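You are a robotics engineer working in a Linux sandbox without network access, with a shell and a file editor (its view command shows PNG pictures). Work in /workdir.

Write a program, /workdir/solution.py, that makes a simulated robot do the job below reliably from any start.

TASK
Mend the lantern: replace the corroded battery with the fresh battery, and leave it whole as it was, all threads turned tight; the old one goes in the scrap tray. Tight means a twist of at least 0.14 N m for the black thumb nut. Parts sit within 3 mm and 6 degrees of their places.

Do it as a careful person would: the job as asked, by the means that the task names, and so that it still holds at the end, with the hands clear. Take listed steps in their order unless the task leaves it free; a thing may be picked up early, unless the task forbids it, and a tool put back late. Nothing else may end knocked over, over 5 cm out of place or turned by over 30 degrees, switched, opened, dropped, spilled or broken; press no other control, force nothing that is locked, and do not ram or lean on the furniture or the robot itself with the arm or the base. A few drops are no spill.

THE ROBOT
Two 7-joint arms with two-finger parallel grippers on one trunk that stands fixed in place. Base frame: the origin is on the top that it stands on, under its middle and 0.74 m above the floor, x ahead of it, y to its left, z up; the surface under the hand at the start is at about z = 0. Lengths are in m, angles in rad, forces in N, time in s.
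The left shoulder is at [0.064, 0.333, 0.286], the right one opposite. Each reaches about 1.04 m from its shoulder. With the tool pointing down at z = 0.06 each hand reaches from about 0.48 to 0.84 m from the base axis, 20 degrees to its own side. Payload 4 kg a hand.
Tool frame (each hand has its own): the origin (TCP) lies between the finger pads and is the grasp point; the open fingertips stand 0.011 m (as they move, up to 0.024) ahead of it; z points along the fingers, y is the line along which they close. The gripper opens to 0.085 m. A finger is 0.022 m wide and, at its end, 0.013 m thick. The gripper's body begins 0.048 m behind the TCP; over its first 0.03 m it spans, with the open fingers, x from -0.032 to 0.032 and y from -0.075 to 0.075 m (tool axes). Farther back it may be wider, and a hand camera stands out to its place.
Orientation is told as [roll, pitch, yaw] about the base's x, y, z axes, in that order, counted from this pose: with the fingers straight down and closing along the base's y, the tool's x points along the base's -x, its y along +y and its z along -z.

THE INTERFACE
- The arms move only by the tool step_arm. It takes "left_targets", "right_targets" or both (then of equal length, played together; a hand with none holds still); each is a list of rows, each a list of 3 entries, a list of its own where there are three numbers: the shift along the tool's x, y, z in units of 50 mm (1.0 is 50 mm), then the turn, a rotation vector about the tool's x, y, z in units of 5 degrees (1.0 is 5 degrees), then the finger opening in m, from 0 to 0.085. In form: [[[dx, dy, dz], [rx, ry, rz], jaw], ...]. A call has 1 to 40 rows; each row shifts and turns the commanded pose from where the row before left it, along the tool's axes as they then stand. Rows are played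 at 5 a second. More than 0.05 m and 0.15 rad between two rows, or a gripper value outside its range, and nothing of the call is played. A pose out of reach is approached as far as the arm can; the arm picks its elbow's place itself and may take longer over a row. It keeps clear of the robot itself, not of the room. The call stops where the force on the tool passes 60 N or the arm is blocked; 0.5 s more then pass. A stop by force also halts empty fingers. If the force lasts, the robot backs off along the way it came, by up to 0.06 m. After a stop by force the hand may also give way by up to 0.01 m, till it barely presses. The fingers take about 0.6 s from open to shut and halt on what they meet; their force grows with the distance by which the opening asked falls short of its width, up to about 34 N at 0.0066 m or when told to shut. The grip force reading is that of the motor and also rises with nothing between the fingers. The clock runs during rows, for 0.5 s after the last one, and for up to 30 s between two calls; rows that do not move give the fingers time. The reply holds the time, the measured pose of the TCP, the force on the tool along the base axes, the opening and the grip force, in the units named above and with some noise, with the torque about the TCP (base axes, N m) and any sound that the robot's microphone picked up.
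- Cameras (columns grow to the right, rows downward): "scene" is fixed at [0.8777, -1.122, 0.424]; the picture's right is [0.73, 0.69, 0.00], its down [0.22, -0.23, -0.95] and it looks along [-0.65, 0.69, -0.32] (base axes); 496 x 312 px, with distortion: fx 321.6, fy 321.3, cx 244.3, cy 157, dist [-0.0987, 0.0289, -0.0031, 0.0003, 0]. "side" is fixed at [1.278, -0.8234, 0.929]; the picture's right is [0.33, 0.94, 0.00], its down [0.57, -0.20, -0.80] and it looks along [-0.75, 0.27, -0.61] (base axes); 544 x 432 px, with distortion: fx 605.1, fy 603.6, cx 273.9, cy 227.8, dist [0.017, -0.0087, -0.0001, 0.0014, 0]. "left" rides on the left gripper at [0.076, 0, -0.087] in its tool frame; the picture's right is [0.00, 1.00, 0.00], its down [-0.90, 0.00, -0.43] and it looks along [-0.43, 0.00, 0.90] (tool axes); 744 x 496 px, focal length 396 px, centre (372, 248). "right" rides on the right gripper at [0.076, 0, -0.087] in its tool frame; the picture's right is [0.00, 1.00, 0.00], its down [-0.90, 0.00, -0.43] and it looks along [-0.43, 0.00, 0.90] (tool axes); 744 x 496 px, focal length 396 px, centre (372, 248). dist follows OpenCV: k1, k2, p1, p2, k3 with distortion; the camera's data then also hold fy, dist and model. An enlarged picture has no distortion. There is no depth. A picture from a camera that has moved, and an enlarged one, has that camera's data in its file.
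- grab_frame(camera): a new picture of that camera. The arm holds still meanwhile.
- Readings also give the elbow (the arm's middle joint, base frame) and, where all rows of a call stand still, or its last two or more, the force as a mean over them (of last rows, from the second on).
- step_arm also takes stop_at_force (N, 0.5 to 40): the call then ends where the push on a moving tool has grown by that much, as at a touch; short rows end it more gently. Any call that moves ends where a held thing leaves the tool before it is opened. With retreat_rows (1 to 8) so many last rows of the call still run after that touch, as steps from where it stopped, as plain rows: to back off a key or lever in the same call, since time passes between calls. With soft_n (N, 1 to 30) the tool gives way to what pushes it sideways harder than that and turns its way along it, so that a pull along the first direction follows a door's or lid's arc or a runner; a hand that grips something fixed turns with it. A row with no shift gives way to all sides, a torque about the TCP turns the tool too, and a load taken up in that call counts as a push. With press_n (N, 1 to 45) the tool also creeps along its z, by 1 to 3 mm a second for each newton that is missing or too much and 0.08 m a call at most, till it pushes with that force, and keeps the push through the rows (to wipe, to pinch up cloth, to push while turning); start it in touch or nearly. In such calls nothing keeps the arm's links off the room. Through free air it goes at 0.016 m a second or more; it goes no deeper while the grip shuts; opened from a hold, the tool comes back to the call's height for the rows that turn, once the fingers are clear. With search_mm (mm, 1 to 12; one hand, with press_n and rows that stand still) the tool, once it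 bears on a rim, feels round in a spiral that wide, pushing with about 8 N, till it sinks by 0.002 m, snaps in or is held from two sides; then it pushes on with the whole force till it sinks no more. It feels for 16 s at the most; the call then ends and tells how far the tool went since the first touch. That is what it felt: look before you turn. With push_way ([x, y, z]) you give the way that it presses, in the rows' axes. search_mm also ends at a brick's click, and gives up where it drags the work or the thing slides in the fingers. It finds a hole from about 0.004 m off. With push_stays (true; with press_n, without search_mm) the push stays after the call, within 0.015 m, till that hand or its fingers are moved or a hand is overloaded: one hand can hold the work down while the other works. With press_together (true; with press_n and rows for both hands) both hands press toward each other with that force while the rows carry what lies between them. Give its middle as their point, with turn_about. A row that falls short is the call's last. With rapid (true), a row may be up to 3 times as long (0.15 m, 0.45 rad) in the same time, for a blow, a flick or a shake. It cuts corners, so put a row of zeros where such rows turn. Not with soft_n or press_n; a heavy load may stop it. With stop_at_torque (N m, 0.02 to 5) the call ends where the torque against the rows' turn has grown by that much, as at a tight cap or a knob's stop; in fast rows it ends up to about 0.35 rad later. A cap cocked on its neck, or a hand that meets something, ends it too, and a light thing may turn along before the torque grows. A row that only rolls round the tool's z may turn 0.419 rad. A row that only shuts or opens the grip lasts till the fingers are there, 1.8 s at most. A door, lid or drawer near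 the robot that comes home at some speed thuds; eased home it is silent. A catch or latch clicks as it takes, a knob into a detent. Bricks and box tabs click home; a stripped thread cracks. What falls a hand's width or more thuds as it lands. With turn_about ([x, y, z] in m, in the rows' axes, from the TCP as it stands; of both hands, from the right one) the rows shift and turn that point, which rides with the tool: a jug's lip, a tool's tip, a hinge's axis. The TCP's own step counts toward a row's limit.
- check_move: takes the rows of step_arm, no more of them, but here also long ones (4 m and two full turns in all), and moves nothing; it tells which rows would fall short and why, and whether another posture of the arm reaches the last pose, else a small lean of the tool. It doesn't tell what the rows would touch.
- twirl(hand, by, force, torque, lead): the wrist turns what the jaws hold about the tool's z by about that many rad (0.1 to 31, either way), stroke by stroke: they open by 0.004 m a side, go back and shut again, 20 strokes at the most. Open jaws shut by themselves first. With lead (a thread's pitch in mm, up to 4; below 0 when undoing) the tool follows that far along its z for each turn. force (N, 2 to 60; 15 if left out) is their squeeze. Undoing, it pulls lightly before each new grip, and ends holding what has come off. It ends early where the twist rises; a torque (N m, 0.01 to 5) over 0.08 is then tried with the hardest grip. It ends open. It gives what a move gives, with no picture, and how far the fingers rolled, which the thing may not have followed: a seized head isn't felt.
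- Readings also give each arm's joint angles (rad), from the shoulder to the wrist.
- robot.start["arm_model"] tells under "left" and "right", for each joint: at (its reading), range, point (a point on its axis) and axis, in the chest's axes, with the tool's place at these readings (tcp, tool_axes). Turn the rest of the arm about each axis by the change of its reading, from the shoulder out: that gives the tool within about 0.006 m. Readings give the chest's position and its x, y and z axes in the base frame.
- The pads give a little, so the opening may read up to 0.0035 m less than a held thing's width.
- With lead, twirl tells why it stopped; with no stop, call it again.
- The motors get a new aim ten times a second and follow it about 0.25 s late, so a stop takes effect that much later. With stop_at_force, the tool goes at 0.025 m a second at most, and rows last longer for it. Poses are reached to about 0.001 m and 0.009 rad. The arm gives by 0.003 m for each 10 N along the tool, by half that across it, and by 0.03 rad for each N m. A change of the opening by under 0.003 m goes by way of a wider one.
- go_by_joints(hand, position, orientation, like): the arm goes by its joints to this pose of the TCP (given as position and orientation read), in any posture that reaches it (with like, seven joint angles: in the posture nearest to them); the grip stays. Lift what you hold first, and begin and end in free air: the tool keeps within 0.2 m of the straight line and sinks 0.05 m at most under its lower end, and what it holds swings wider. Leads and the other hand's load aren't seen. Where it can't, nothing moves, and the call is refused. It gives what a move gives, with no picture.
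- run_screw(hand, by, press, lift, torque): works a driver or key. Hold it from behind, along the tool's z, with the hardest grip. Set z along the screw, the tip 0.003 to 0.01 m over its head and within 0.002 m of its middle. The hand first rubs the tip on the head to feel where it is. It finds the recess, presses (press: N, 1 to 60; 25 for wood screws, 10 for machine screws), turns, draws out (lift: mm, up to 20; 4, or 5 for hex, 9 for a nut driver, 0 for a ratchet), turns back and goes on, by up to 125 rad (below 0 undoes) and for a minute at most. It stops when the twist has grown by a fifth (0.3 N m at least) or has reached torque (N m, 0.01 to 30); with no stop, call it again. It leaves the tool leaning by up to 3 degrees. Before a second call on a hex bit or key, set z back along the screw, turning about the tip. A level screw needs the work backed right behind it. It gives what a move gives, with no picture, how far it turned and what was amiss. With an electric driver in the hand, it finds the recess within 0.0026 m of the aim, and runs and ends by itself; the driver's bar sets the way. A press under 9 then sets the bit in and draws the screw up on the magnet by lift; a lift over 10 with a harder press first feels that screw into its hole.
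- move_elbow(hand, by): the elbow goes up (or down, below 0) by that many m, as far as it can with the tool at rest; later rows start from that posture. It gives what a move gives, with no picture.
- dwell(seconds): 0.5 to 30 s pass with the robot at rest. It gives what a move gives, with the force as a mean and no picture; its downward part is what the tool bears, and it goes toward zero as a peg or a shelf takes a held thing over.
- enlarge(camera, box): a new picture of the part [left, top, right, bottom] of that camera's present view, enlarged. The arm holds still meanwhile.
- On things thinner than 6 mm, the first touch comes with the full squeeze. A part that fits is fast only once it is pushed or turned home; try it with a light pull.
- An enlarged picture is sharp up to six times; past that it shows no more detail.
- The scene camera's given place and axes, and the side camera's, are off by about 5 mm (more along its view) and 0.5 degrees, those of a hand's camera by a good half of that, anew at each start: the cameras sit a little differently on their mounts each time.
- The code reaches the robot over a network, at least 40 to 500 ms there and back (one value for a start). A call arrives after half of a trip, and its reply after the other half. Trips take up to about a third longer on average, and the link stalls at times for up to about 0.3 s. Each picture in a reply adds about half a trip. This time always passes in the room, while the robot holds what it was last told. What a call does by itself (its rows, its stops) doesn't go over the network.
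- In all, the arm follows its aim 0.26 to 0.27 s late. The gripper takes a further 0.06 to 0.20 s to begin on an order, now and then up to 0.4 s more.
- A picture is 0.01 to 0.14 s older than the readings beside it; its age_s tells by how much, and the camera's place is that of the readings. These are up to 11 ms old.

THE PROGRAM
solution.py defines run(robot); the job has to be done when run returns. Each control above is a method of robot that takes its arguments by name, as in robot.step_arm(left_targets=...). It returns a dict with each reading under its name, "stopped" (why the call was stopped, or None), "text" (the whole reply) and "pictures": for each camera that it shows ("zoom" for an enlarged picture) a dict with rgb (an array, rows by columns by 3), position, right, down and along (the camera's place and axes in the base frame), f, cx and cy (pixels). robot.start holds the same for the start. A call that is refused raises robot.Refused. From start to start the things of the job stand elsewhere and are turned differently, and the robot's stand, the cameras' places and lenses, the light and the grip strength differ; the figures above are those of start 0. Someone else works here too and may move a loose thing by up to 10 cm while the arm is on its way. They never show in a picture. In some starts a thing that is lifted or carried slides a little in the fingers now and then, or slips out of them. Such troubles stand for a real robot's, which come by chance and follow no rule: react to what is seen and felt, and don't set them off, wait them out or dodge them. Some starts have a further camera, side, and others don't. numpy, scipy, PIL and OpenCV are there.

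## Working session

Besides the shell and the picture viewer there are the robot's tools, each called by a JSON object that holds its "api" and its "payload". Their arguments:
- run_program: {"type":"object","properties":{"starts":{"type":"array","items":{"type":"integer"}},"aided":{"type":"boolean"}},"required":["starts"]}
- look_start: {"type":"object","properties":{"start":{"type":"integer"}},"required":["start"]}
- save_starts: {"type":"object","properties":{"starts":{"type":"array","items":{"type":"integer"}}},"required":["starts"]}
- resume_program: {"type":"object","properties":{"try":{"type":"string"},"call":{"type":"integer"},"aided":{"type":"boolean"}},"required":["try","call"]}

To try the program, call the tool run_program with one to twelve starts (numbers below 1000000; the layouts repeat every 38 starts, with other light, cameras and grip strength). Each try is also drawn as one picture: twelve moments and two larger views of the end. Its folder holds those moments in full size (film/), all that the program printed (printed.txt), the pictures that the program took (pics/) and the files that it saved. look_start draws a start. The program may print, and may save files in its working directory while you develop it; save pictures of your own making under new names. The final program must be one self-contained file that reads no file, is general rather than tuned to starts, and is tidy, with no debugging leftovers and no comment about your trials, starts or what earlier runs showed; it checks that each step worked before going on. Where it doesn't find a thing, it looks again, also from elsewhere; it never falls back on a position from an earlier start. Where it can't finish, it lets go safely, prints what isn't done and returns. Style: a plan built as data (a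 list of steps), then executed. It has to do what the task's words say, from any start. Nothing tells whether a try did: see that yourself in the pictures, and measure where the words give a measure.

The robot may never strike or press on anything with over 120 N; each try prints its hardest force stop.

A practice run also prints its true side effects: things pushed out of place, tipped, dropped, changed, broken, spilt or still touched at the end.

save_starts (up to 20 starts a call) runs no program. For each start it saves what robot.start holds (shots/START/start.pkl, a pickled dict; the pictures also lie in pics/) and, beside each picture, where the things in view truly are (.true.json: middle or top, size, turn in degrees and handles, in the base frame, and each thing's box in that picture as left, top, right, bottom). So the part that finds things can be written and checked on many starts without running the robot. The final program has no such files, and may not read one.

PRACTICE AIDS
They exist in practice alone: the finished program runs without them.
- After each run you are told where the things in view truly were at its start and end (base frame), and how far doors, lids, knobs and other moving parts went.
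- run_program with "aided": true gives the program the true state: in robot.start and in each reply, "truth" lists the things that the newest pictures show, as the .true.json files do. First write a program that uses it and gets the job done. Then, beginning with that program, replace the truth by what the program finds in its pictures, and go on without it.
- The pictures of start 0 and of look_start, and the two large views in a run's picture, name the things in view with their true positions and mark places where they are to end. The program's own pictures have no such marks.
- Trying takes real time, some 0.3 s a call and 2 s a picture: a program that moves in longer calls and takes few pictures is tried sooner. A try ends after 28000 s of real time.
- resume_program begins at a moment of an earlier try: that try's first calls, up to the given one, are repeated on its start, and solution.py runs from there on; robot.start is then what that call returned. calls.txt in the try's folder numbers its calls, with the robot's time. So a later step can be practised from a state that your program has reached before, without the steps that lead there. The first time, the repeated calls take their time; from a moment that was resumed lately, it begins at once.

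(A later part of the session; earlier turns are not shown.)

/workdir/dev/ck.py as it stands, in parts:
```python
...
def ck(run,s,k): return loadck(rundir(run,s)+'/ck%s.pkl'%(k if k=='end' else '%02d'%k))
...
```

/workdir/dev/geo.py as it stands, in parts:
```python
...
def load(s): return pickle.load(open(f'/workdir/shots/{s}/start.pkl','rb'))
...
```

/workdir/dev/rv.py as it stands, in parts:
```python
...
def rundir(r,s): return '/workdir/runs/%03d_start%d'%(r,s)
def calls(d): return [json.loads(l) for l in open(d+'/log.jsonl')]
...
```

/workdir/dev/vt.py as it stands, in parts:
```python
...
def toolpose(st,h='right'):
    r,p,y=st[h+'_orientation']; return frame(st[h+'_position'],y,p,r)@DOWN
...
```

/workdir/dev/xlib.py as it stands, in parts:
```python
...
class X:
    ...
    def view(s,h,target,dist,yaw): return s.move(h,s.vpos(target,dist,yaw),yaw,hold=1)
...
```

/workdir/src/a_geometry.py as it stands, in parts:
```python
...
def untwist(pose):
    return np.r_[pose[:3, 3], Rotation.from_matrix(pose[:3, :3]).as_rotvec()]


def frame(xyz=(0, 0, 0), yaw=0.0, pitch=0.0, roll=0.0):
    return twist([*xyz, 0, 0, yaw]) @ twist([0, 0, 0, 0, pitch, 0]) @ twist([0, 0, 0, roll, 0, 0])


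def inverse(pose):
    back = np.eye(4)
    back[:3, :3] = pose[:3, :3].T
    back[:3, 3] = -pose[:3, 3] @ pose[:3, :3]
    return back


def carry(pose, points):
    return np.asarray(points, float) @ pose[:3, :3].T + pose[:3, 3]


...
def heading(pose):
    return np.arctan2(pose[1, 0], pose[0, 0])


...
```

```bash
cd /workdir/dev; cat > bias2.py <<'E'
from rv import *
import re,sys
TRUE = {"lantern": "red lantern body", "fresh battery": "fresh battery","corroded battery": "corroded battery", "bar": "yellow hold-down bar", "deck": "white lamp deck",
         "globe": "clear lantern globe", "hood": "red lantern hood", "first nut": "black thumb nut", "second nut": "black thumb nut"}
for d in sorted(sum([glob.glob('/workdir/runs/%s'%r) for r in sys.argv[1:]],[])):
    C=calls(d); st={}; byn={}
    for c in C:
        st.update(c['reply']); byn[c['n']]=(c,dict(st))
    R={'left':[],'right':[]}
    for l in open(d+'/log.txt'):
        m=re.match(r'\s*(\d+) t\d+ grab_ (\w) (\S+)',l)
        if m: n=int(m.group(1))
        m=re.match(r'\s+held (.*?) (True|False)',l)
        if not m: continue
        c,s=byn[n]; side=c['args']['camera']; T=toolpose(s,side)
        ts=[t for t in c['reply'].get('truth',[]) if t['name']==TRUE[m.group(1)]]
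        if not ts: continue
        t=min(ts,key=lambda t:np.linalg.norm(np.array(t['centre'])-T[:3,3]))
        p=carry(inverse(T),t['centre'])*1000
        if abs(p[1])<6: R[side].append((*T[:2,1],p[1]))
    for side,r in R.items():
        r=np.array(r)
        if len(r)<10: continue
        x=np.linalg.lstsq(r[:,:2],-r[:,2],rcond=None)[0]
        print(d[14:],side[0],len(r),'reported TCP minus true',np.round(x,1),'rms %.2f -> %.2f'%(np.sqrt(np.mean(r[:,2]**2)),np.std(r[:,2]+r[:,:2]@x)))
E
python bias2.py 027_start30 027_start16 027_start32 026_start25 026_start28 027_start19; cat ../start0/pics/000_left.json; python - <<'E'
import json
for l in open('/workdir/runs/027_start30/log.jsonl'):
    c=json.loads(l)
    if c['n']==654: print({k:v for k,v in c['reply'].items() if k not in('truth',)})
E
```

```text
026_start25 l 91 reported TCP minus true [ 0. -0.] rms 0.30 -> 0.30
026_start28 r 39 reported TCP minus true [ 0.1 -0.1] rms 0.28 -> 0.27
027_start16 l 39 reported TCP minus true [-0.1 -0.1] rms 0.35 -> 0.34
027_start19 r 35 reported TCP minus true [-0.   0.1] rms 0.32 -> 0.32
027_start30 l 63 reported TCP minus true [-0.1 -0. ] rms 0.30 -> 0.29
027_start32 l 40 reported TCP minus true [-0.1  0.1] rms 0.35 -> 0.34
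{"position": [0.2968, -0.0574, 0.4372], "right": [-0.0004, 1.0, -0.0006], "down": [0.9022, 0.0006, 0.4313], "along": [0.4313, -0.0004, -0.9022], "f": 395.9, "cx": 372.0, "cy": 248.0, "age_s": 0.112}{'stopped': None, 'text': 'taken', 'taken': ''}
```

```bash
cd /workdir/dev; cat > bias3.py <<'E'
from ck import *
import re
for run,s,side in ((27,30,'left'),(27,16,'left'),(27,19,'right')):
    d=rundir(run,s); C=calls(d); st=dict(geo.load(s)); P={}
    for c in C:
        st.update(c['reply'])
        if c['call']=='grab_frame' and c['args']['camera']==side: P[c['n']]=toolpose(st,side)
    steps={}
    for l in open(d+'/log.txt'):
        m=re.match(r'==== (\d+) .*call (\d+)',l)
        if m: steps.setdefault(int(m.group(1)),int(m.group(2)))
    print(s)
    for k in range(1,19,2):
        try: j=ck(run,s,k)
        except Exception as e: continue
        a=j.scene.arms[side=='right']; T=P[max(n for n in P if n<=steps[k])]
        G=a.view.given; M=inverse(T)@G
        nominal=T@frame((0.076,0,-0.087))
        print(k,'yaw %.2f'%heading(T),T[:3,3],'tool',np.round(M[:3,3]*1000,1),'base',np.round((G-nominal)[:3,3]*1000,1),'rot',np.round(untwist(inverse(a.lens)@M)[3:]*1000,1))
E
python bias3.py
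```

```text
30
1 yaw 3.14 [ 0.54  -0.058  0.303] tool [ 76.2  -2.2 -87.1] base [-0.2 -2.2  0.1] rot [ 0.1 -0.4 -0.1]
3 yaw -0.40 [-0.125  0.161  0.41 ] tool [ 77.4   1.4 -87. ] base [ 0.8 -1.8 -0. ] rot [-1.5  0.7  0.6]
5 yaw -1.73 [-0.015 -0.145  0.15 ] tool [ 78.3  -0.7 -86.5] base [ 0.3 -2.4 -0.5] rot [-3.   1.1  0.6]
7 yaw -0.91 [-0.313  0.055  0.15 ] tool [ 78.1   1.1 -87.1] base [ 0.5 -2.3  0.1] rot [-2.8 -0.5 -0.6]
9 yaw -2.10 [-0.24   0.255  0.162] tool [ 78.3  -1.1 -87.1] base [-0.2 -2.6  0.2] rot [-1.1  1.5  0.7]
11 yaw -0.11 [-0.043 -0.194  0.149] tool [ 77.1   2.4 -87.1] base [ 0.9 -2.5  0.1] rot [-2.7 -1.8 -0.7]
13 yaw -0.73 [ 0.17  -0.196  0.249] tool [ 77.7   1.3 -87.2] base [ 0.4 -2.1  0. ] rot [-4.   0.3  0.2]
15 yaw -0.73 [ 0.168 -0.195  0.25 ] tool [ 78.    1.6 -87. ] base [ 0.4 -2.5 -0. ] rot [-2.6 -0.1  0.1]
17 yaw 2.41 [ 0.17  -0.197  0.282] tool [ 74.8  -1.1 -87. ] base [ 0.1 -1.6  0. ] rot [-0.5  0.1 -0.6]
16
1 yaw 3.14 [ 0.543 -0.03   0.303] tool [ 78.7   0.6 -87. ] base [-2.7  0.6  0. ] rot [-0.1  0.1  0. ]
19
1 yaw 3.14 [0.376 0.009 0.339] tool [ 76.1  -0.3 -86.8] base [-0.1 -0.3 -0.2] rot [-0.3  0.3 -0.6]
3 yaw 0.80 [-0.175 -0.246  0.41 ] tool [ 76.3   0.5 -87. ] base [ 0.6 -0.1  0. ] rot [ 0.3  2.7 -0.4]
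5 yaw 1.63 [0.035 0.145 0.15 ] tool [ 75.8   0.5 -87.4] base [ 0.5 -0.1  0.4] rot [-0.6  0.8  1.2]
7 yaw 1.68 [-0.29 -0.38  0.15] tool [ 75.6  -0.2 -87.1] base [-0.1 -0.4  0.1] rot [0.4 3.1 0.3]
9 yaw 1.82 [-0.29  -0.131  0.162] tool [ 75.9  -0.  -87.3] base [ 0.  -0.1  0.3] rot [0.1 3.3 0.3]
11 yaw 1.51 [0.083 0.116 0.15 ] tool [ 75.8   0.3 -87. ] base [ 0.3 -0.2 -0. ] rot [-0.7  2.5  0.2]
13 yaw -1.57 [0.196 0.091 0.25 ] tool [ 76.8  -0.5 -86.9] base [ 0.5 -0.8 -0.2] rot [ 0.   1.  -1.8]
15 yaw 1.56 [0.197 0.093 0.25 ] tool [ 75.7   0.3 -87. ] base [ 0.3 -0.3  0. ] rot [0.  1.7 0.3]
17 yaw -1.58 [0.198 0.092 0.282] tool [ 76.7  -0.3 -86.8] base [ 0.3 -0.7 -0.2] rot [ 0.7 -0.3 -2.3]
```

```bash
cd /workdir; ls; wc -l src/*.py; cat build.sh; cat src/a_geometry.py src/b_things.py
```

```text
build.sh
dev
lay.py
lg.sh
mont.py
ov.py
ov.txt
pics
runs
shots
solution.py
src
start0
tile.py
  207 src/a_geometry.py
   29 src/b_things.py
  222 src/c_vision.py
  224 src/d_body.py
  237 src/e_scene.py
  322 src/f_planner.py
  583 src/g_job.py
 1824 total
#!/bin/sh
# build.sh            -> dev/sol.py only
# build.sh dev [upto] [from] [run folder]  -> solution.py with the harness
# build.sh final      -> clean solution.py
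cd /workdir
cat src/*.py > dev/sol.py
if [ "$1" = dev ]; then
  cat dev/sol.py dev/tail.py > solution.py
  echo "_UPTO, _FROM, _CK = ${2:-99}, ${3:-0}, '${4:-}'" >> solution.py
fi
if [ "$1" = final ]; then cp dev/sol.py solution.py; fi
"""Mend the lantern: swap its corroded battery for the fresh one and close it up tight again."""
import copy
import heapq
import itertools
from functools import lru_cache

import cv2
import numpy as np
from scipy.spatial.transform import Rotation

PI = np.pi
UP = np.array([0.0, 0.0, 1.0])


# ---------------------------------------------------------------- frames and solids

def twist(six):
    """The frame for a shift and a rotation vector."""
    pose = np.eye(4)
    pose[:3, :3] = cv2.Rodrigues(np.array(six[3:], float))[0]
    pose[:3, 3] = six[:3]
    return pose


def untwist(pose):
    return np.r_[pose[:3, 3], Rotation.from_matrix(pose[:3, :3]).as_rotvec()]


def frame(xyz=(0, 0, 0), yaw=0.0, pitch=0.0, roll=0.0):
    return twist([*xyz, 0, 0, yaw]) @ twist([0, 0, 0, 0, pitch, 0]) @ twist([0, 0, 0, roll, 0, 0])


def inverse(pose):
    back = np.eye(4)
    back[:3, :3] = pose[:3, :3].T
    back[:3, 3] = -pose[:3, 3] @ pose[:3, :3]
    return back


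def carry(pose, points):
    return np.asarray(points, float) @ pose[:3, :3].T + pose[:3, 3]


def shifted(pose, by):
    moved = pose.copy()
    moved[:3, 3] += by
    return moved


def at_height(pose, z):
    return shifted(pose, UP * (z - pose[2, 3]))


def heading(pose):
    return np.arctan2(pose[1, 0], pose[0, 0])


def wrap(angle):
    return (angle + PI) % (2 * PI) - PI


def apart(one, other):
    """Distance and angle between two frames."""
    gap = untwist(inverse(one) @ other)
    return np.linalg.norm(gap[:3]), np.linalg.norm(gap[3:])


def between(one, other, share):
    """The frame that lies this share of the way from one frame to the other."""
    return one @ twist(share * untwist(inverse(one) @ other))


def ramp(value, low, high):
    return np.clip((value - low) / (high - low), 0, 1)


class Block:
    """A box whose upright edges may be rounded, up to a cylinder.

    Its outline is looked for in pictures if it has a colour, drawn in by `taper` at the foot.
    A solid block stops hands, an opaque one hides things.
    """

    def __init__(self, pose, size, corner=0.0, colour=None, taper=0.0, solid=True, opaque=None):
        self.pose, self.half, self.corner = pose, np.array(size, float) / 2, corner
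        self.colour, self.taper, self.solid = colour, taper, solid
        self.opaque, self.round = solid if opaque is None else opaque, corner >= self.half[:2].max()
        self.bounds = pose[:3, 3] + np.outer((-1, 1), np.abs(pose[:3, :3]) @ self.half)

    def placed(self, pose):
        return Block(pose @ self.pose, 2 * self.half, self.corner, self.colour, self.taper, self.solid, self.opaque)

    def local(self, points):
        return (points - self.pose[:3, 3]) @ self.pose[:3, :3]

    def ring(self, count):
        """Points spread evenly round the block at half its height, and the outward directions there (own axes)."""
        steps = np.linspace(0, PI / 2, 9)
        corners = [(self.half[:2] - self.corner) * signs + self.corner * np.array([np.cos(a), np.sin(a)])
                   for quarter, signs in enumerate([(1, 1), (-1, 1), (-1, -1), (1, -1)])
                   for a in steps + quarter * PI / 2]
        corners = np.array(corners + corners[:1])
        sides = np.diff(corners, axis=0)
        lengths = np.linalg.norm(sides, axis=1)
        ends = np.cumsum(lengths)
        along = (np.arange(count) + 0.5) / count * ends[-1]
        side = np.searchsorted(ends, along)
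        way = sides[side] / lengths[side, None]
        points = corners[side + 1] - way * (ends[side] - along)[:, None]
        return np.c_[points, np.zeros(count)], np.c_[way[:, 1], -way[:, 0], np.zeros(count)]

    def grid(self, spacing):
        """Points all through the block."""
        lines = [np.linspace(-h, h, int(2 * h / spacing) + 2) for h in self.half]
        points = np.stack(np.meshgrid(*lines), -1).reshape(-1, 3)
        if self.round:
            points[:, :2] /= np.maximum(np.hypot(*points.T[:2]) / self.corner, 1)[:, None]
        return carry(self.pose, points)

    def distance(self, points):
        out = np.abs(self.local(points)) - self.half
        x, y = out[..., 0] + self.corner, out[..., 1] + self.corner
        side = np.hypot(np.maximum(x, 0), np.maximum(y, 0)) + np.minimum(np.maximum(x, y), 0) - self.corner
        z = out[..., 2]
        return np.hypot(np.maximum(side, 0), np.maximum(z, 0)) + np.minimum(np.maximum(side, z), 0)

    def entry(self, eye, points, grow=0.0):
        """How far along each way from the eye to a point this block is entered: 0 to 1, or infinity."""
        start = self.local(eye)
        way = self.local(points) - start
        way = np.where(np.abs(way) < 1e-9, 1e-9, way)
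        half = np.maximum(self.half + grow, 1e-5)
        one, other = (-half - start) / way, (half - start) / way
        first, last = np.minimum(one, other).max(-1), np.maximum(one, other).min(-1)
        if self.round:
            a = (way[..., :2] ** 2).sum(-1)
            b = (way[..., :2] * start[..., :2]).sum(-1)
            square = b * b - a * ((start[..., :2] ** 2).sum(-1) - half[0] ** 2)
            root = np.sqrt(np.maximum(square, 0))
            first = np.maximum(first, (-b - root) / a)
            last = np.where(square > 0, np.minimum(last, (root - b) / a), -1.0)
        return np.where((first < last) & (last > 0) & (first < 1), np.maximum(first, 0), np.inf)


def box(length, width, low, high, x=0.0, y=0.0, **kind):
    return Block(frame((x, y, (low + high) / 2)), (length, width, high - low), **kind)


def disc(diameter, low, high, x=0.0, y=0.0, **kind):
    return box(diameter, diameter, low, high, x, y, corner=diameter / 2, **kind)


def rod(start, end, radius):
    start, end = np.asarray(start, float), np.asarray(end, float)
    way = end - start
    pose = frame((start + end) / 2, np.arctan2(way[1], way[0]), np.arctan2(np.hypot(*way[:2]), way[2]))
    return Block(pose, (2 * radius, 2 * radius, np.linalg.norm(way)), corner=radius)


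def open_box(length, width, height, wall, floor, corner, **look):
    """A box that is open at the top: its outline, floor and four walls."""
    return ([box(length, width, 0, height, corner=corner, solid=False, **look),
             box(length - corner, width - corner, 0, floor)]
            + [box(wall, width - corner, 0, height, x=side * (length - wall) / 2) for side in (-1, 1)]
            + [box(length - corner, wall, 0, height, y=side * (width - wall) / 2) for side in (-1, 1)])


def near(blocks, points, within):
    """The numbers of the blocks that may come this near to the box round the points."""
    bounds = np.reshape([block.bounds for block in blocks], (-1, 2, 3))
    return np.flatnonzero(((bounds[:, 0] < points.max(0) + within) & (bounds[:, 1] > points.min(0) - within)).all(1))


def hidden(blocks, eye, points, grow=0.0):
    covered = np.zeros(len(points), bool)
    for index in near(blocks, np.vstack([points, eye]), grow):
        if blocks[index].opaque:
            covered |= blocks[index].entry(eye, points, grow) < 1
    return covered


def gaps(blocks, balls):
    """The gap between each block and the nearest of these balls (x, y, z, radius); wide gaps count as 0.07 m."""
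    found = np.full(len(blocks), 0.07)
    for group in (balls[balls[:, 3] > 0], balls[balls[:, 3] == 0]):
        for index in near(blocks, group[:, :3], 0.07 + group[:, 3].max()) if len(group) else ():
            if blocks[index].solid:
                found[index] = (blocks[index].distance(group[:, :3]) - group[:, 3]).min(initial=found[index])
    return found


def clearance(blocks, balls):
    return gaps(blocks, balls).min(initial=0.07)


def room_at(blocks, points):
    """How far each point is from the nearest solid block."""
    return np.min([block.distance(points) for block in blocks if block.solid], 0)


def as_balls(blocks):
    points = np.vstack([block.grid(0.02) for block in blocks if block.solid])
    return np.c_[points, np.zeros(len(points))]


def moved_balls(pose, balls):
    return np.c_[carry(pose, balls[:, :3]), balls[:, 3]]


# ---------------------------------------------------------------- the things of the job

STUD = 0.064
LANTERN = (open_box(0.1542, 0.0994, 0.068, 0.0035, 0.005, 0.01, colour="red", taper=0.004)
           + [disc(0.008, 0, 0.159, x=side * STUD) for side in (-1, 1)])
HOOD = ([box(0.156, 0.1, 0.009, 0.015, colour="red"), disc(0.066, 0, 0.009),
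         box(0.057, 0.013, 0.035, 0.044, corner=0.002, colour="dark")]
        + [box(0.008, 0.013, 0.015, 0.035, x=side * 0.0245) for side in (-1, 1)])
DECK = [box(0.156, 0.1, 0.0005, 0.004, colour="light"), disc(0.068, 0.004, 0.01), disc(0.024, 0.004, 0.066)]
GLOBE = [disc(0.0525, 0, 0.07, colour="shade", taper=-0.003, solid=False), disc(0.058, 0, 0.07, opaque=False),
         disc(0.0525, 0.07, 0.07, colour="shade", solid=False), disc(0.0585, 0.07, 0.07, colour="glint", solid=False)]
NUT = [disc(0.0215, 0.006, 0.018, colour="dark"), disc(0.014, 0, 0.006),
       disc(0.0052, 0.018, 0.018, colour="shade", solid=False)]
BAR = [box(0.086, 0.016, 0, 0.014, colour="yellow", taper=0.0005)]
POLES = [box(0.0145, 0.0145, 0.047, 0.047, x=0.0407, y=y, colour=colour, solid=False)
         for y, colour in ((-0.0133, "red"), (0.0133, "blue"))]
FRESH = [box(0.102, 0.0465, 0, 0.047, corner=0.002, colour="dark")] + POLES
CORRODED = [box(0.102, 0.0465, 0, 0.047, corner=0.002, colour="any")] + POLES
TRAY_FLOOR = 0.004
TRAY = open_box(0.169, 0.129, 0.032, 0.003, TRAY_FLOOR, 0.01, colour="blue", taper=0.002)
EASEL = frame((0, 0, 0.044), roll=PI / 3)
LEAFLET = [box(0.107, 0.069, 0, 0, colour="red", solid=False).placed(EASEL),
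           box(0.42, 0.3, -0.005, 0, x=-0.137, y=0.103, colour="paper", solid=False, opaque=True).placed(EASEL),
           box(0.435, 0.3, -0.005, 0, x=-0.137, y=0.103, opaque=False).placed(EASEL),
           box(0.42, 0.13, 0, 0.004, x=-0.137, y=0.106), box(0.34, 0.06, 0, 0.13, x=-0.137, y=0.11)]
TABLE = [box(1.4, 0.74, -0.001, 0, colour="light", solid=False)]
WALL = box(4, 0.2, -0.74, 1.5, y=0.47, opaque=False)
```

```bash
cd /workdir; cat src/c_vision.py
```

```text
# ---------------------------------------------------------------- finding things in pictures

FLAT = np.array([0.03, 0.03, 1e-5, 1e-5, 1e-5, 0.5])
ASKEW = np.array([0.02, 0.02, 0.02, 0.2, 0.2, 0.5])
IN_HAND = np.array([0.001, 0.0003, 0.003, 0.005, 0.05, 0.05])
ROUND_IN_HAND = np.array([0.0005, 0.0003, 0.003, 1e-4, 1e-4, 1e-4])
MOUNT_PLAY = np.array([0.003, 0.003, 0.004, 0.006, 0.006, 0.006])


def tone(rgb, colour):
    """A value that is higher on a thing of that colour than beside it, by about 1 at a clear edge."""
    r, g, b = np.moveaxis(np.log(rgb + np.float32(10)), -1, 0)
    if colour == "red":
        return ramp(r - g, 0.4, 0.8)
    if colour == "blue":
        return ramp(b - r, 0.25, 0.6)
    if colour == "green":
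        return ramp(g - r, 0.2, 0.5)
    if colour == "yellow":
        return ramp(g - b, 0.45, 0.9) * ramp(r - g, 0.75, 0.55) * ramp(r - g, -0.1, 0.05)
    if colour == "paper":
        return 4 * g + 8 * np.clip(r - b, -0.3, 0.3)
    if colour == "dark":
        return 2 * np.maximum(4.9 - np.maximum(np.maximum(r, g), b), 0) * ramp(np.abs(r - b), 0.7, 0.25)
    return np.minimum(np.minimum(r, g), b) * {"light": 5, "any": 4, "glint": 12, "shade": -12}[colour]


def contrast(inside, outside, colour):
    step = np.nan_to_num(inside - outside)
    return np.clip(np.abs(step) if colour == "any" else step, -0.5, 1)


class View:
    """One picture, with the hand that took it blanked out."""

    def __init__(self, picture, mount=None, fingers=(), arms=()):
        self.rgb, self.arms = picture["rgb"], list(arms)
        self.trued, self.mount = mount is not None, np.eye(4) if mount is None else mount
        self.given = np.eye(4)
        self.given[:3] = np.column_stack([picture[key] for key in ("right", "down", "along", "position")])
        self.focal = picture["f"], picture.get("fy", picture["f"])
        self.centre = picture["cx"], picture["cy"]
        self.distortion = picture.get("dist")
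        blank = np.zeros(self.rgb.shape[:2], np.uint8)
        for block in fingers:
            pixels = self.project(block.grid(0.01))
            pixels = pixels[pixels[:, 0] > -1e4].astype(np.int32)
            if len(pixels) > 2:
                cv2.fillConvexPoly(blank, cv2.convexHull(pixels), 1)
        self.blank = cv2.dilate(blank, np.ones((13, 13), np.uint8)) > 0

    @property
    def pose(self):
        return self.given @ self.mount

    @property
    def eye(self):
        return self.pose[:3, 3]

    def project(self, points):
        local = carry(inverse(self.pose), points)
        depth = np.maximum(local[..., 2], 1e-3)
        x, y, valid = local[..., 0] / depth, local[..., 1] / depth, depth > 0.02
        if self.distortion is not None:
            k1, k2, p1, p2, k3 = self.distortion
            r2 = x * x + y * y
            k = 1 + r2 * (k1 + r2 * (k2 + r2 * k3))
            x, y = x * k + 2 * p1 * x * y + p2 * (r2 + 2 * x * x), y * k + p1 * (r2 + 2 * y * y) + 2 * p2 * x * y
            valid &= r2 < 1.6
        pixels = np.stack([x * self.focal[0] + self.centre[0] - 0.5, y * self.focal[1] + self.centre[1] - 0.5], -1)
        return np.where(valid[..., None], pixels, -1e4)

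    def read(self, image, pixels):
        """The image's values at these pixels; not a number outside it or on the hand."""
        column, row = np.moveaxis(np.rint(pixels).astype(np.int32), -1, 0)
        inside = (column >= 0) & (column < image.shape[1]) & (row >= 0) & (row < image.shape[0])
        column, row = column * inside, row * inside
        return np.where(inside & ~self.blank[row, column], image[row, column], np.nan)

    def shows(self, points, blocks=()):
        """Which of these points are in the picture with nothing in front of them."""
        towards = self.eye - points
        lifted = points + 0.003 * towards / np.linalg.norm(towards, axis=1)[:, None]
        return ((self.read(self.blank, self.project(points)) == 0)
                & ~hidden(list(blocks) + self.arms, self.eye, lifted, 0.0005))


def outline(block, eye, count):
    """The block's outline as seen from an eye (or from many): points and outward directions in the block's axes."""
    points, outward = block.ring(count)
    top, foot = points + block.half[2] * UP, points - block.half[2] * UP - block.taper * outward
    facing = ((eye[..., None, :] - top) * (2 * block.half[2] * outward - block.taper * UP)).sum(-1) > 0
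    return np.where(facing[..., None], foot, top), outward


def edges(view, block, cover, reach):
    """Where the picture has edges near the block's outline.

    Gives points of the outline, how far off the edge is (pixels; not a number if there is none) and how many pixels
    it comes nearer for each metre that the point moves.
    """
    size = block.half[:2].sum() * view.focal[0] / np.linalg.norm(view.eye - block.pose[:3, 3])
    points, outward = outline(block, block.local(view.eye), int(np.clip(size / 2, 12, 72)))
    points, outward = carry(block.pose, points), outward @ block.pose[:3, :3].T
    shown = view.shows(points, [other for other in cover if block.distance(other.pose[:3, 3]) > 0])
    points, outward = points[shown], outward[shown]
    if not len(points):
        return points, np.zeros(0), points
    pixels = view.project(points)
    slope = np.stack([view.project(points + 1e-5 * axis) - pixels for axis in np.eye(3)], -1) / 1e-5
    along = np.einsum("nij,nj->ni", slope, np.cross(outward, block.pose[:3, 2]))
    normal = np.c_[-along[:, 1], along[:, 0]] / np.linalg.norm(along, axis=1)[:, None]
    normal *= np.sign(np.einsum("ni,nij,nj->n", normal, slope, outward))[:, None]
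    steps = np.arange(-reach - 3, reach + 4)
    line = (pixels[:, None] + steps[:, None] * normal[:, None]).astype(np.float32)
    beside = (along / np.linalg.norm(along, axis=1)[:, None])[:, None].astype(np.float32)
    rgb = np.mean([cv2.remap(view.rgb, line + side * beside, None, cv2.INTER_LINEAR, borderMode=cv2.BORDER_REPLICATE)
                   for side in (-1, 0, 1)], 0)
    value = tone(rgb, block.colour) + view.read(view.blank, line)
    inside, outside = value[:, 1:-5] + value[:, 2:-4], value[:, 4:-2] + value[:, 5:-1]
    strength = contrast(inside / 2, outside / 2, block.colour)
    sharpness = np.linalg.norm(rgb[:, 2:-4] - rgb[:, 4:-2], axis=2)
    merit = (strength + 0.2 * sharpness / (sharpness.max(1)[:, None] + 1)) * (1 - 0.4 * np.abs(steps[3:-3]) / reach)
    best, each = merit.argmax(1), np.arange(len(points))
    window = rgb[each[:, None], best[:, None] + np.arange(7)]
    within, without = window[:, :2].mean(1), window[:, 5:].mean(1)
    share = np.einsum("nkc,nc->nk", window[:, 1:6] - without[:, None], within - without)
    share = np.clip(share / (((within - without) ** 2).sum(1)[:, None] + 1), 0, 1)
    off = np.where(strength[each, best] > 0.3, steps[best + 3] - 2.5 + share.sum(1), np.nan)
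    return points, off, np.einsum("ni,nij->nj", normal, slope)


def leverage(pose, points, pull):
    """How the pixel offsets answer to a small shift and turn of a frame that carries the points."""
    local = pull @ pose[:3, :3]
    return np.c_[local, np.cross(carry(inverse(pose), points), local)]


class Match:
    """A model fitted to the edges in some views, starting from a guess that is off by about `play`.

    If the camera that took the views has not been trued up, its mount is fitted as well.
    """

    def __init__(self, blocks, guess, views, cover, play=FLAT, reaches=(14, 8, 4, 3)):
        views, loose = [copy.copy(view) for view in views], not views[0].trued
        self.pose, self.mount = guess, views[0].mount
        stiffness = 1 / np.r_[play[:5], 1e-5 if all(block.round for block in blocks) else play[5], MOUNT_PLAY] ** 2
        for reach in reaches:
            placed = [block.placed(self.pose) for block in blocks]
            rows, offs = [np.zeros((0, 12))], [np.zeros(0)]
            for view, block in itertools.product(views, placed):
                if block.colour:
                    points, off, pull = edges(view, block, placed + cover, reach)
                    rows.append(np.c_[leverage(self.pose, points, pull), -leverage(view.pose, points, pull) * loose])
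                    offs.append(off)
            rows, offs = np.vstack(rows), np.concatenate(offs)
            self.shown = len(offs)
            rows, offs = rows[np.isfinite(offs)], offs[np.isfinite(offs)]
            drift = np.r_[untwist(inverse(guess) @ self.pose), untwist(self.mount) * loose]
            change = np.zeros(12)
            for width in np.array([1, 0.5, 0.3, 0.2]) * reach:
                weights = 1 / (1 + ((offs - rows @ change) / width) ** 2) ** 2
                firmness = rows.T * weights @ rows + np.diag(stiffness)
                change = np.linalg.solve(firmness, rows.T @ (weights * offs) - stiffness * drift)
            self.pose, self.mount = self.pose @ twist(change[:6]), self.mount @ twist(change[6:])
            for view in views:
                view.mount = view.mount @ twist(change[6:])
        self.hits = int((np.abs(offs - rows @ change) < 1.5).sum())
        self.share = self.hits / max(self.shown, 1)
        self.worth = self.hits * self.share
        self.doubt = np.sqrt(np.diag(np.linalg.inv(firmness[:6, :6])))

    @property
    def good(self):
        return self.share > 0.5 and self.hits >= 10 and self.doubt[:2].max() < 0.002

    @property
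    def absent(self):
        """The views show the place, but not the thing."""
        return self.shown >= 20 and self.share < 0.35


def main_block(blocks):
    """The block by which a model is looked for: the largest, then highest, of those with a plain outline."""
    return max((block for block in blocks if block.colour not in (None, "paper", "glint")),
               key=lambda block: np.round([block.half[0] * block.half[1], block.bounds[1, 2]], 5).tolist())


def candidates(blocks, views, places, grain, count=5):
    """The poses, upright at some of these places, in which the model's main outline matches the views best."""
    block = main_block(blocks)
    span = 2 * PI if block.pose[2, 2] < 0.9 else PI
    turns = 1 if block.round else int(span * np.hypot(*block.half[:2]) / grain) + 1
    images = [cv2.blur(tone(view.rgb, block.colour), (3, 3)) for view in views]

    def score(yaw, spots, points):
        turned, total = block.placed(frame(yaw=yaw)), np.zeros(len(spots))
        for view, image in zip(views, images):
            edge, outward = outline(turned, turned.local(view.eye - spots), points)
            inside, outside = (view.read(image, view.project(carry(turned.pose, edge + side * grain * outward)
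                                                             + spots[:, None])) for side in (-0.8, 0.8))
            total += contrast(inside, outside, block.colour).mean(1)
        return total

    found = []
    for yaw in np.arange(turns) * span / turns:
        spots = places[np.argsort(-score(yaw, places, 10))[:max(60, len(places) // 30)]]
        found += zip(-score(yaw, spots, 48), spots.tolist(), [yaw] * len(spots))
    poses = []
    for _, spot, yaw in sorted(found)[:1500]:
        if len(poses) < count and all(np.linalg.norm(pose[:3, 3] - spot) > 2.5 * grain
                                      or abs(np.sin(heading(pose) - yaw)) > 0.4 for pose in poses):
            poses.append(frame(spot, yaw))
    return poses


def lattice(middle, reach, spacing):
    line = np.arange(-reach, reach + 1e-6, spacing)
    return np.array([(x, y, 0) for x in line for y in line]) + middle
```

```bash
cd /workdir; cat src/d_body.py
```

```text
# ---------------------------------------------------------------- the robot's own body

DOWN = np.diag([-1.0, 1.0, -1.0, 1.0])
WRIST = 0.31
SPANS = 0.252, 0.705
OPEN, SLIM = 0.085, 0.044
GIVE = 0.0003
POST = [disc(0.09, 0, 0.09), box(0.19, 0.07, 0.07, 0.125, x=-0.018), rod((0, 0, 0.1), (-0.175, 0, 0.8), 0.022),
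        box(0.14, 0.15, 0.75, 0.88, x=-0.14)]


def finger_tip(jaw):
    """How far the finger tips stand ahead of the tool's origin."""
    return np.sqrt(0.0575 ** 2 - (jaw / 2 - 0.0055) ** 2) - 0.033


def fingers(jaw):
    tip = finger_tip(jaw)
    return [part for side in (-1, 1) for part in (
        box(0.022, 0.013, tip - 0.04, tip, y=side * (jaw / 2 + 0.0065)),
        box(0.027, 0.022, tip - 0.05, tip - 0.026, y=side * (jaw / 2 + 0.011)),
        box(0.038, 0.036, tip - 0.07, tip - 0.042, y=side * (jaw / 2 + 0.018)),
        box(0.038, 0.075, -0.095, -0.05, y=side * 0.0375))]


@lru_cache(None)
def hand_balls(jaw):
    body = [box(0.064, 0.064, -0.17, -0.075), box(0.025, 0.03, -0.12, -0.08, x=-0.043),
            box(0.06, 0.026, -0.12, -0.083, x=0.068), box(0.045, 0.096, -0.165, -0.135, x=0.058)]
    return as_balls(fingers(jaw) + body)


class Chain:
    """The joints of one arm, from robot.start["arm_model"]."""

    def __init__(self, model, chest):
        self.rest, self.range = np.array(model["at"]), np.array(model["range"])
        self.points = carry(chest, model["point"])
        self.axes = np.array(model["axis"]) @ chest[:3, :3].T
        self.axes /= np.linalg.norm(self.axes, axis=1)[:, None]
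        self.screws = np.zeros((7, 4, 4))
        self.screws[:, :3, :3] = np.cross(np.eye(3), self.axes[:, None])
        self.screws[:, :3, 3] = np.cross(self.points, self.axes)
        self.tool = frame(carry(chest, model["tcp"]))
        self.tool[:3, :3] = chest[:3, :3] @ np.array(model["tool_axes"]).T
        self.shoulder = np.r_[self.points[0, :2], self.points[1, 2]]
        self.sense = np.sign(self.axes[0, 2])

    def forward(self, joints):
        """The tool's pose, and a point and the direction of each joint's axis."""
        angles = (joints - self.rest)[:, None, None]
        turns = np.eye(4) + np.sin(angles) * self.screws + (1 - np.cos(angles)) * (self.screws @ self.screws)
        poses = np.array(list(itertools.accumulate(turns, np.matmul)))
        points, axes = (np.einsum("nij,nj->ni", poses[:, :3, :3], each) for each in (self.points, self.axes))
        return poses[-1] @ self.tool, points + poses[:, :3, 3], axes

    def span(self, pose):
        """The distance from shoulder to wrist."""
        return np.linalg.norm(pose[:3, 3] - WRIST * pose[:3, 2] - self.shoulder)

    def bearing(self, point):
        return np.arctan2(point[..., 1] - self.shoulder[1], point[..., 0] - self.shoulder[0])

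    def radius(self, point):
        return np.linalg.norm((point - self.shoulder)[..., :2], axis=-1)

    def upright(self, point, roll=0.0):
        """The tool pointing down at a point, rolled by so much from the middle of its wrist's range."""
        return frame(point, self.bearing(point) + PI + roll) @ DOWN

    def around(self, bearing, radius, height):
        return np.r_[self.shoulder[:2] + radius * np.array([np.cos(bearing), np.sin(bearing)]), height]

    def solve(self, pose):
        """Joint angles, with the elbow straight up, that put the tool there; None if there are none."""
        if not SPANS[0] < self.span(pose) < SPANS[1]:
            return None
        bearing = self.bearing(pose[:3, 3] - WRIST * pose[:3, 2])
        roll = wrap(heading(pose) - bearing)
        joints = np.array([self.sense * bearing, 0.2, 0, 1.7, 0, 1.24, self.sense * roll])
        for _ in range(25):
            tool, points, axes = self.forward(joints)
            error = np.r_[pose[:3, 3] - tool[:3, 3], cv2.Rodrigues(pose[:3, :3] @ tool[:3, :3].T)[0].ravel()]
            if np.abs(error).max() < 5e-4:
                joints = wrap(joints)
                usable = ((joints > self.range[:, 0]) & (joints < self.range[:, 1])).all() and abs(joints[6]) < 2.97
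                return joints if usable else None
            slope = np.vstack([np.cross(axes, tool[:3, 3] - points).T, axes.T]) * [1, 1, 0, 1, 1, 1, 1]
            change = slope.T @ np.linalg.solve(slope @ slope.T + 1e-5 * np.eye(6), error)
            joints = joints + change * min(1, 0.5 / np.abs(change).max())
        return None

    def links(self, joints):
        """The tool's pose, and the moving links as a line through shoulder, elbow, wrist and hand."""
        tool, points, _ = self.forward(joints)
        return tool, np.array([self.shoulder, points[3], points[5], carry(tool, (0, 0, -0.17))])

    def column(self):
        return [disc(0.094, 0, 0.2, *self.shoulder[:2]), disc(0.125, 0.2, 0.34, *self.shoulder[:2])]


class Trouble(Exception):
    """Something did not go as planned. The step may be tried again."""


class Arm:
    """Moves one arm and keeps its readings."""

    base = None

    def __init__(self, robot, side):
        self.robot, self.side = robot, side
        chest = frame(robot.start["chest position"])
        chest[:3, :3] = np.transpose(robot.start["chest axes"])
        self.chain = Chain(robot.start["arm_model"][side], chest)
        self.note(robot.start)
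        self.jaw = min(self.width, OPEN)
        self.lens = inverse(self.pose) @ View(robot.start["pictures"][side]).given
        self.mount, self.view, self.home, self.sector = None, None, self.joints, (-PI, PI)

    def note(self, reply):
        roll, pitch, yaw = reply[f"{self.side}_orientation"]
        self.pose = frame(reply[f"{self.side}_position"], yaw, pitch, roll) @ DOWN
        self.joints = np.array(reply[f"{self.side}_joint angles"])
        self.width, self.squeeze = reply[f"{self.side}_grip_width"], reply[f"{self.side}_finger_force"]
        self.force = np.array(reply.get(f"{self.side}_mean force", reply[f"{self.side}_contact_force"]))
        return bool(reply["stopped"])

    @property
    def rolled(self):
        """How far the hand is rolled from the middle of its wrist's range."""
        return self.joints[6] * self.chain.sense

    @property
    def downward(self):
        """Straight down, in the tool's axes."""
        return (-self.pose[2, :3]).tolist()

    def holds(self, width):
        return abs(self.width - width) < 0.003 and self.squeeze > 4

    def solids(self, joints):
        """Upper arm, forearm, wrist and hand."""
        tool, line = self.chain.links(joints)
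        return ([rod(start, end, 0.055) for start, end in zip(line, line[1:])]
                + [rod(line[-1], carry(tool, (0, 0, 0.02)), 0.09)])

    def balls(self, joints, hand):
        """The arm as balls, from the middle of the upper arm on; the hand's balls are given in the tool's frame."""
        tool, line = self.chain.links(joints)
        stations = np.column_stack([np.interp(np.arange(0.5, 3, 0.15), range(4), axis) for axis in line.T])
        return np.vstack([np.c_[stations, np.full(len(stations), 0.05)], moved_balls(tool, hand)])

    def row(self, shift=(0, 0, 0), turn=(0, 0, 0)):
        return [(np.array(shift) / 0.05).tolist(), (np.degrees(turn) / 5).tolist(), float(self.jaw)]

    def still(self, count=1):
        return [self.row()] * count

    def rise(self, height):
        return [self.row(shift=height * self.pose[2, :3])]

    def relax(self):
        """The row that takes the push or pull off the tool."""
        return self.rise(GIVE * self.force[2])

    def roll(self, angle, step=0.13):
        """Rows that turn the hand, anticlockwise as seen from above, no faster than the wrist alone can follow."""
        count = min(int(abs(angle) / step) + 1, 36)
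        return [self.row(turn=(0, 0, -angle / count))] * count

    def play(self, rows, **options):
        """Plays rows; tells whether the call was stopped early."""
        return self.note(self.robot.step_arm(**{f"{self.side}_targets": rows}, **options))

    def grip(self, jaw):
        self.jaw = jaw
        self.play(self.still(2))

    def line(self, goal, step=0.02, **options):
        distance, angle = apart(self.pose, goal)
        count = int(min(max(distance / step, angle / 0.07), 38)) + 1
        poses = [between(self.pose, goal, k / count) for k in range(count + 1)]
        rows = [self.row(*np.split(untwist(inverse(one) @ other), 2)) for one, other in zip(poses, poses[1:])]
        return self.play(rows + self.still(), **options)

    def go(self, goal, **options):
        """Goes straight to a pose, and expects to meet nothing."""
        if self.line(goal, **options) or apart(self.pose, goal)[0] > 0.01:
            raise Trouble("the hand was stopped on its way")

    def settle(self, goal, within=0.0005):
        """Goes to a pose, and again till the hand is this near to it sideways: each move lands a little off."""
        for _ in range(10):
            x, y, z = self.pose[:3, 3] - goal[:3, 3]
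            if np.hypot(x, y) < within and abs(z) < within + 0.001 and apart(self.pose, goal)[1] < 0.009:
                return
            self.line(goal, 0.005, stop_at_force=6)

    def press(self, depth, force=3):
        """Creeps straight down, without the scatter of a move, till it sinks no more or has gone this far."""
        lowest, before = self.pose[2, 3] - depth, np.inf
        while lowest < self.pose[2, 3] < before - 0.002:
            before = self.pose[2, 3]
            self.play(self.still(10), press_n=force, push_way=self.downward)

    def feel_round(self):
        """Presses down and feels in a spiral for a way in."""
        self.play(self.still(2), press_n=5, search_mm=4, push_way=self.downward)

    def touch(self, depth, force=3):
        """Goes slowly down by this much at most; tells whether something was met."""
        return self.line(shifted(self.pose, -depth * UP), 0.002, stop_at_force=force)

    def swing(self, goal):
        """Goes to these joint angles, in legs so short that the hand keeps near the straight line."""
        for joints in np.linspace(self.joints, goal, int(abs(goal[0] - self.joints[0]) / 1.3) + 2)[1:]:
            pose = self.chain.forward(joints)[0]
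            orientation = Rotation.from_matrix((pose @ DOWN)[:3, :3]).as_euler("xyz")
            if self.note(self.robot.go_by_joints(hand=self.side, position=pose[:3, 3].tolist(),
                                                 orientation=orientation.tolist(), like=joints.tolist())):
                raise Trouble("the arm was stopped on its way")
```

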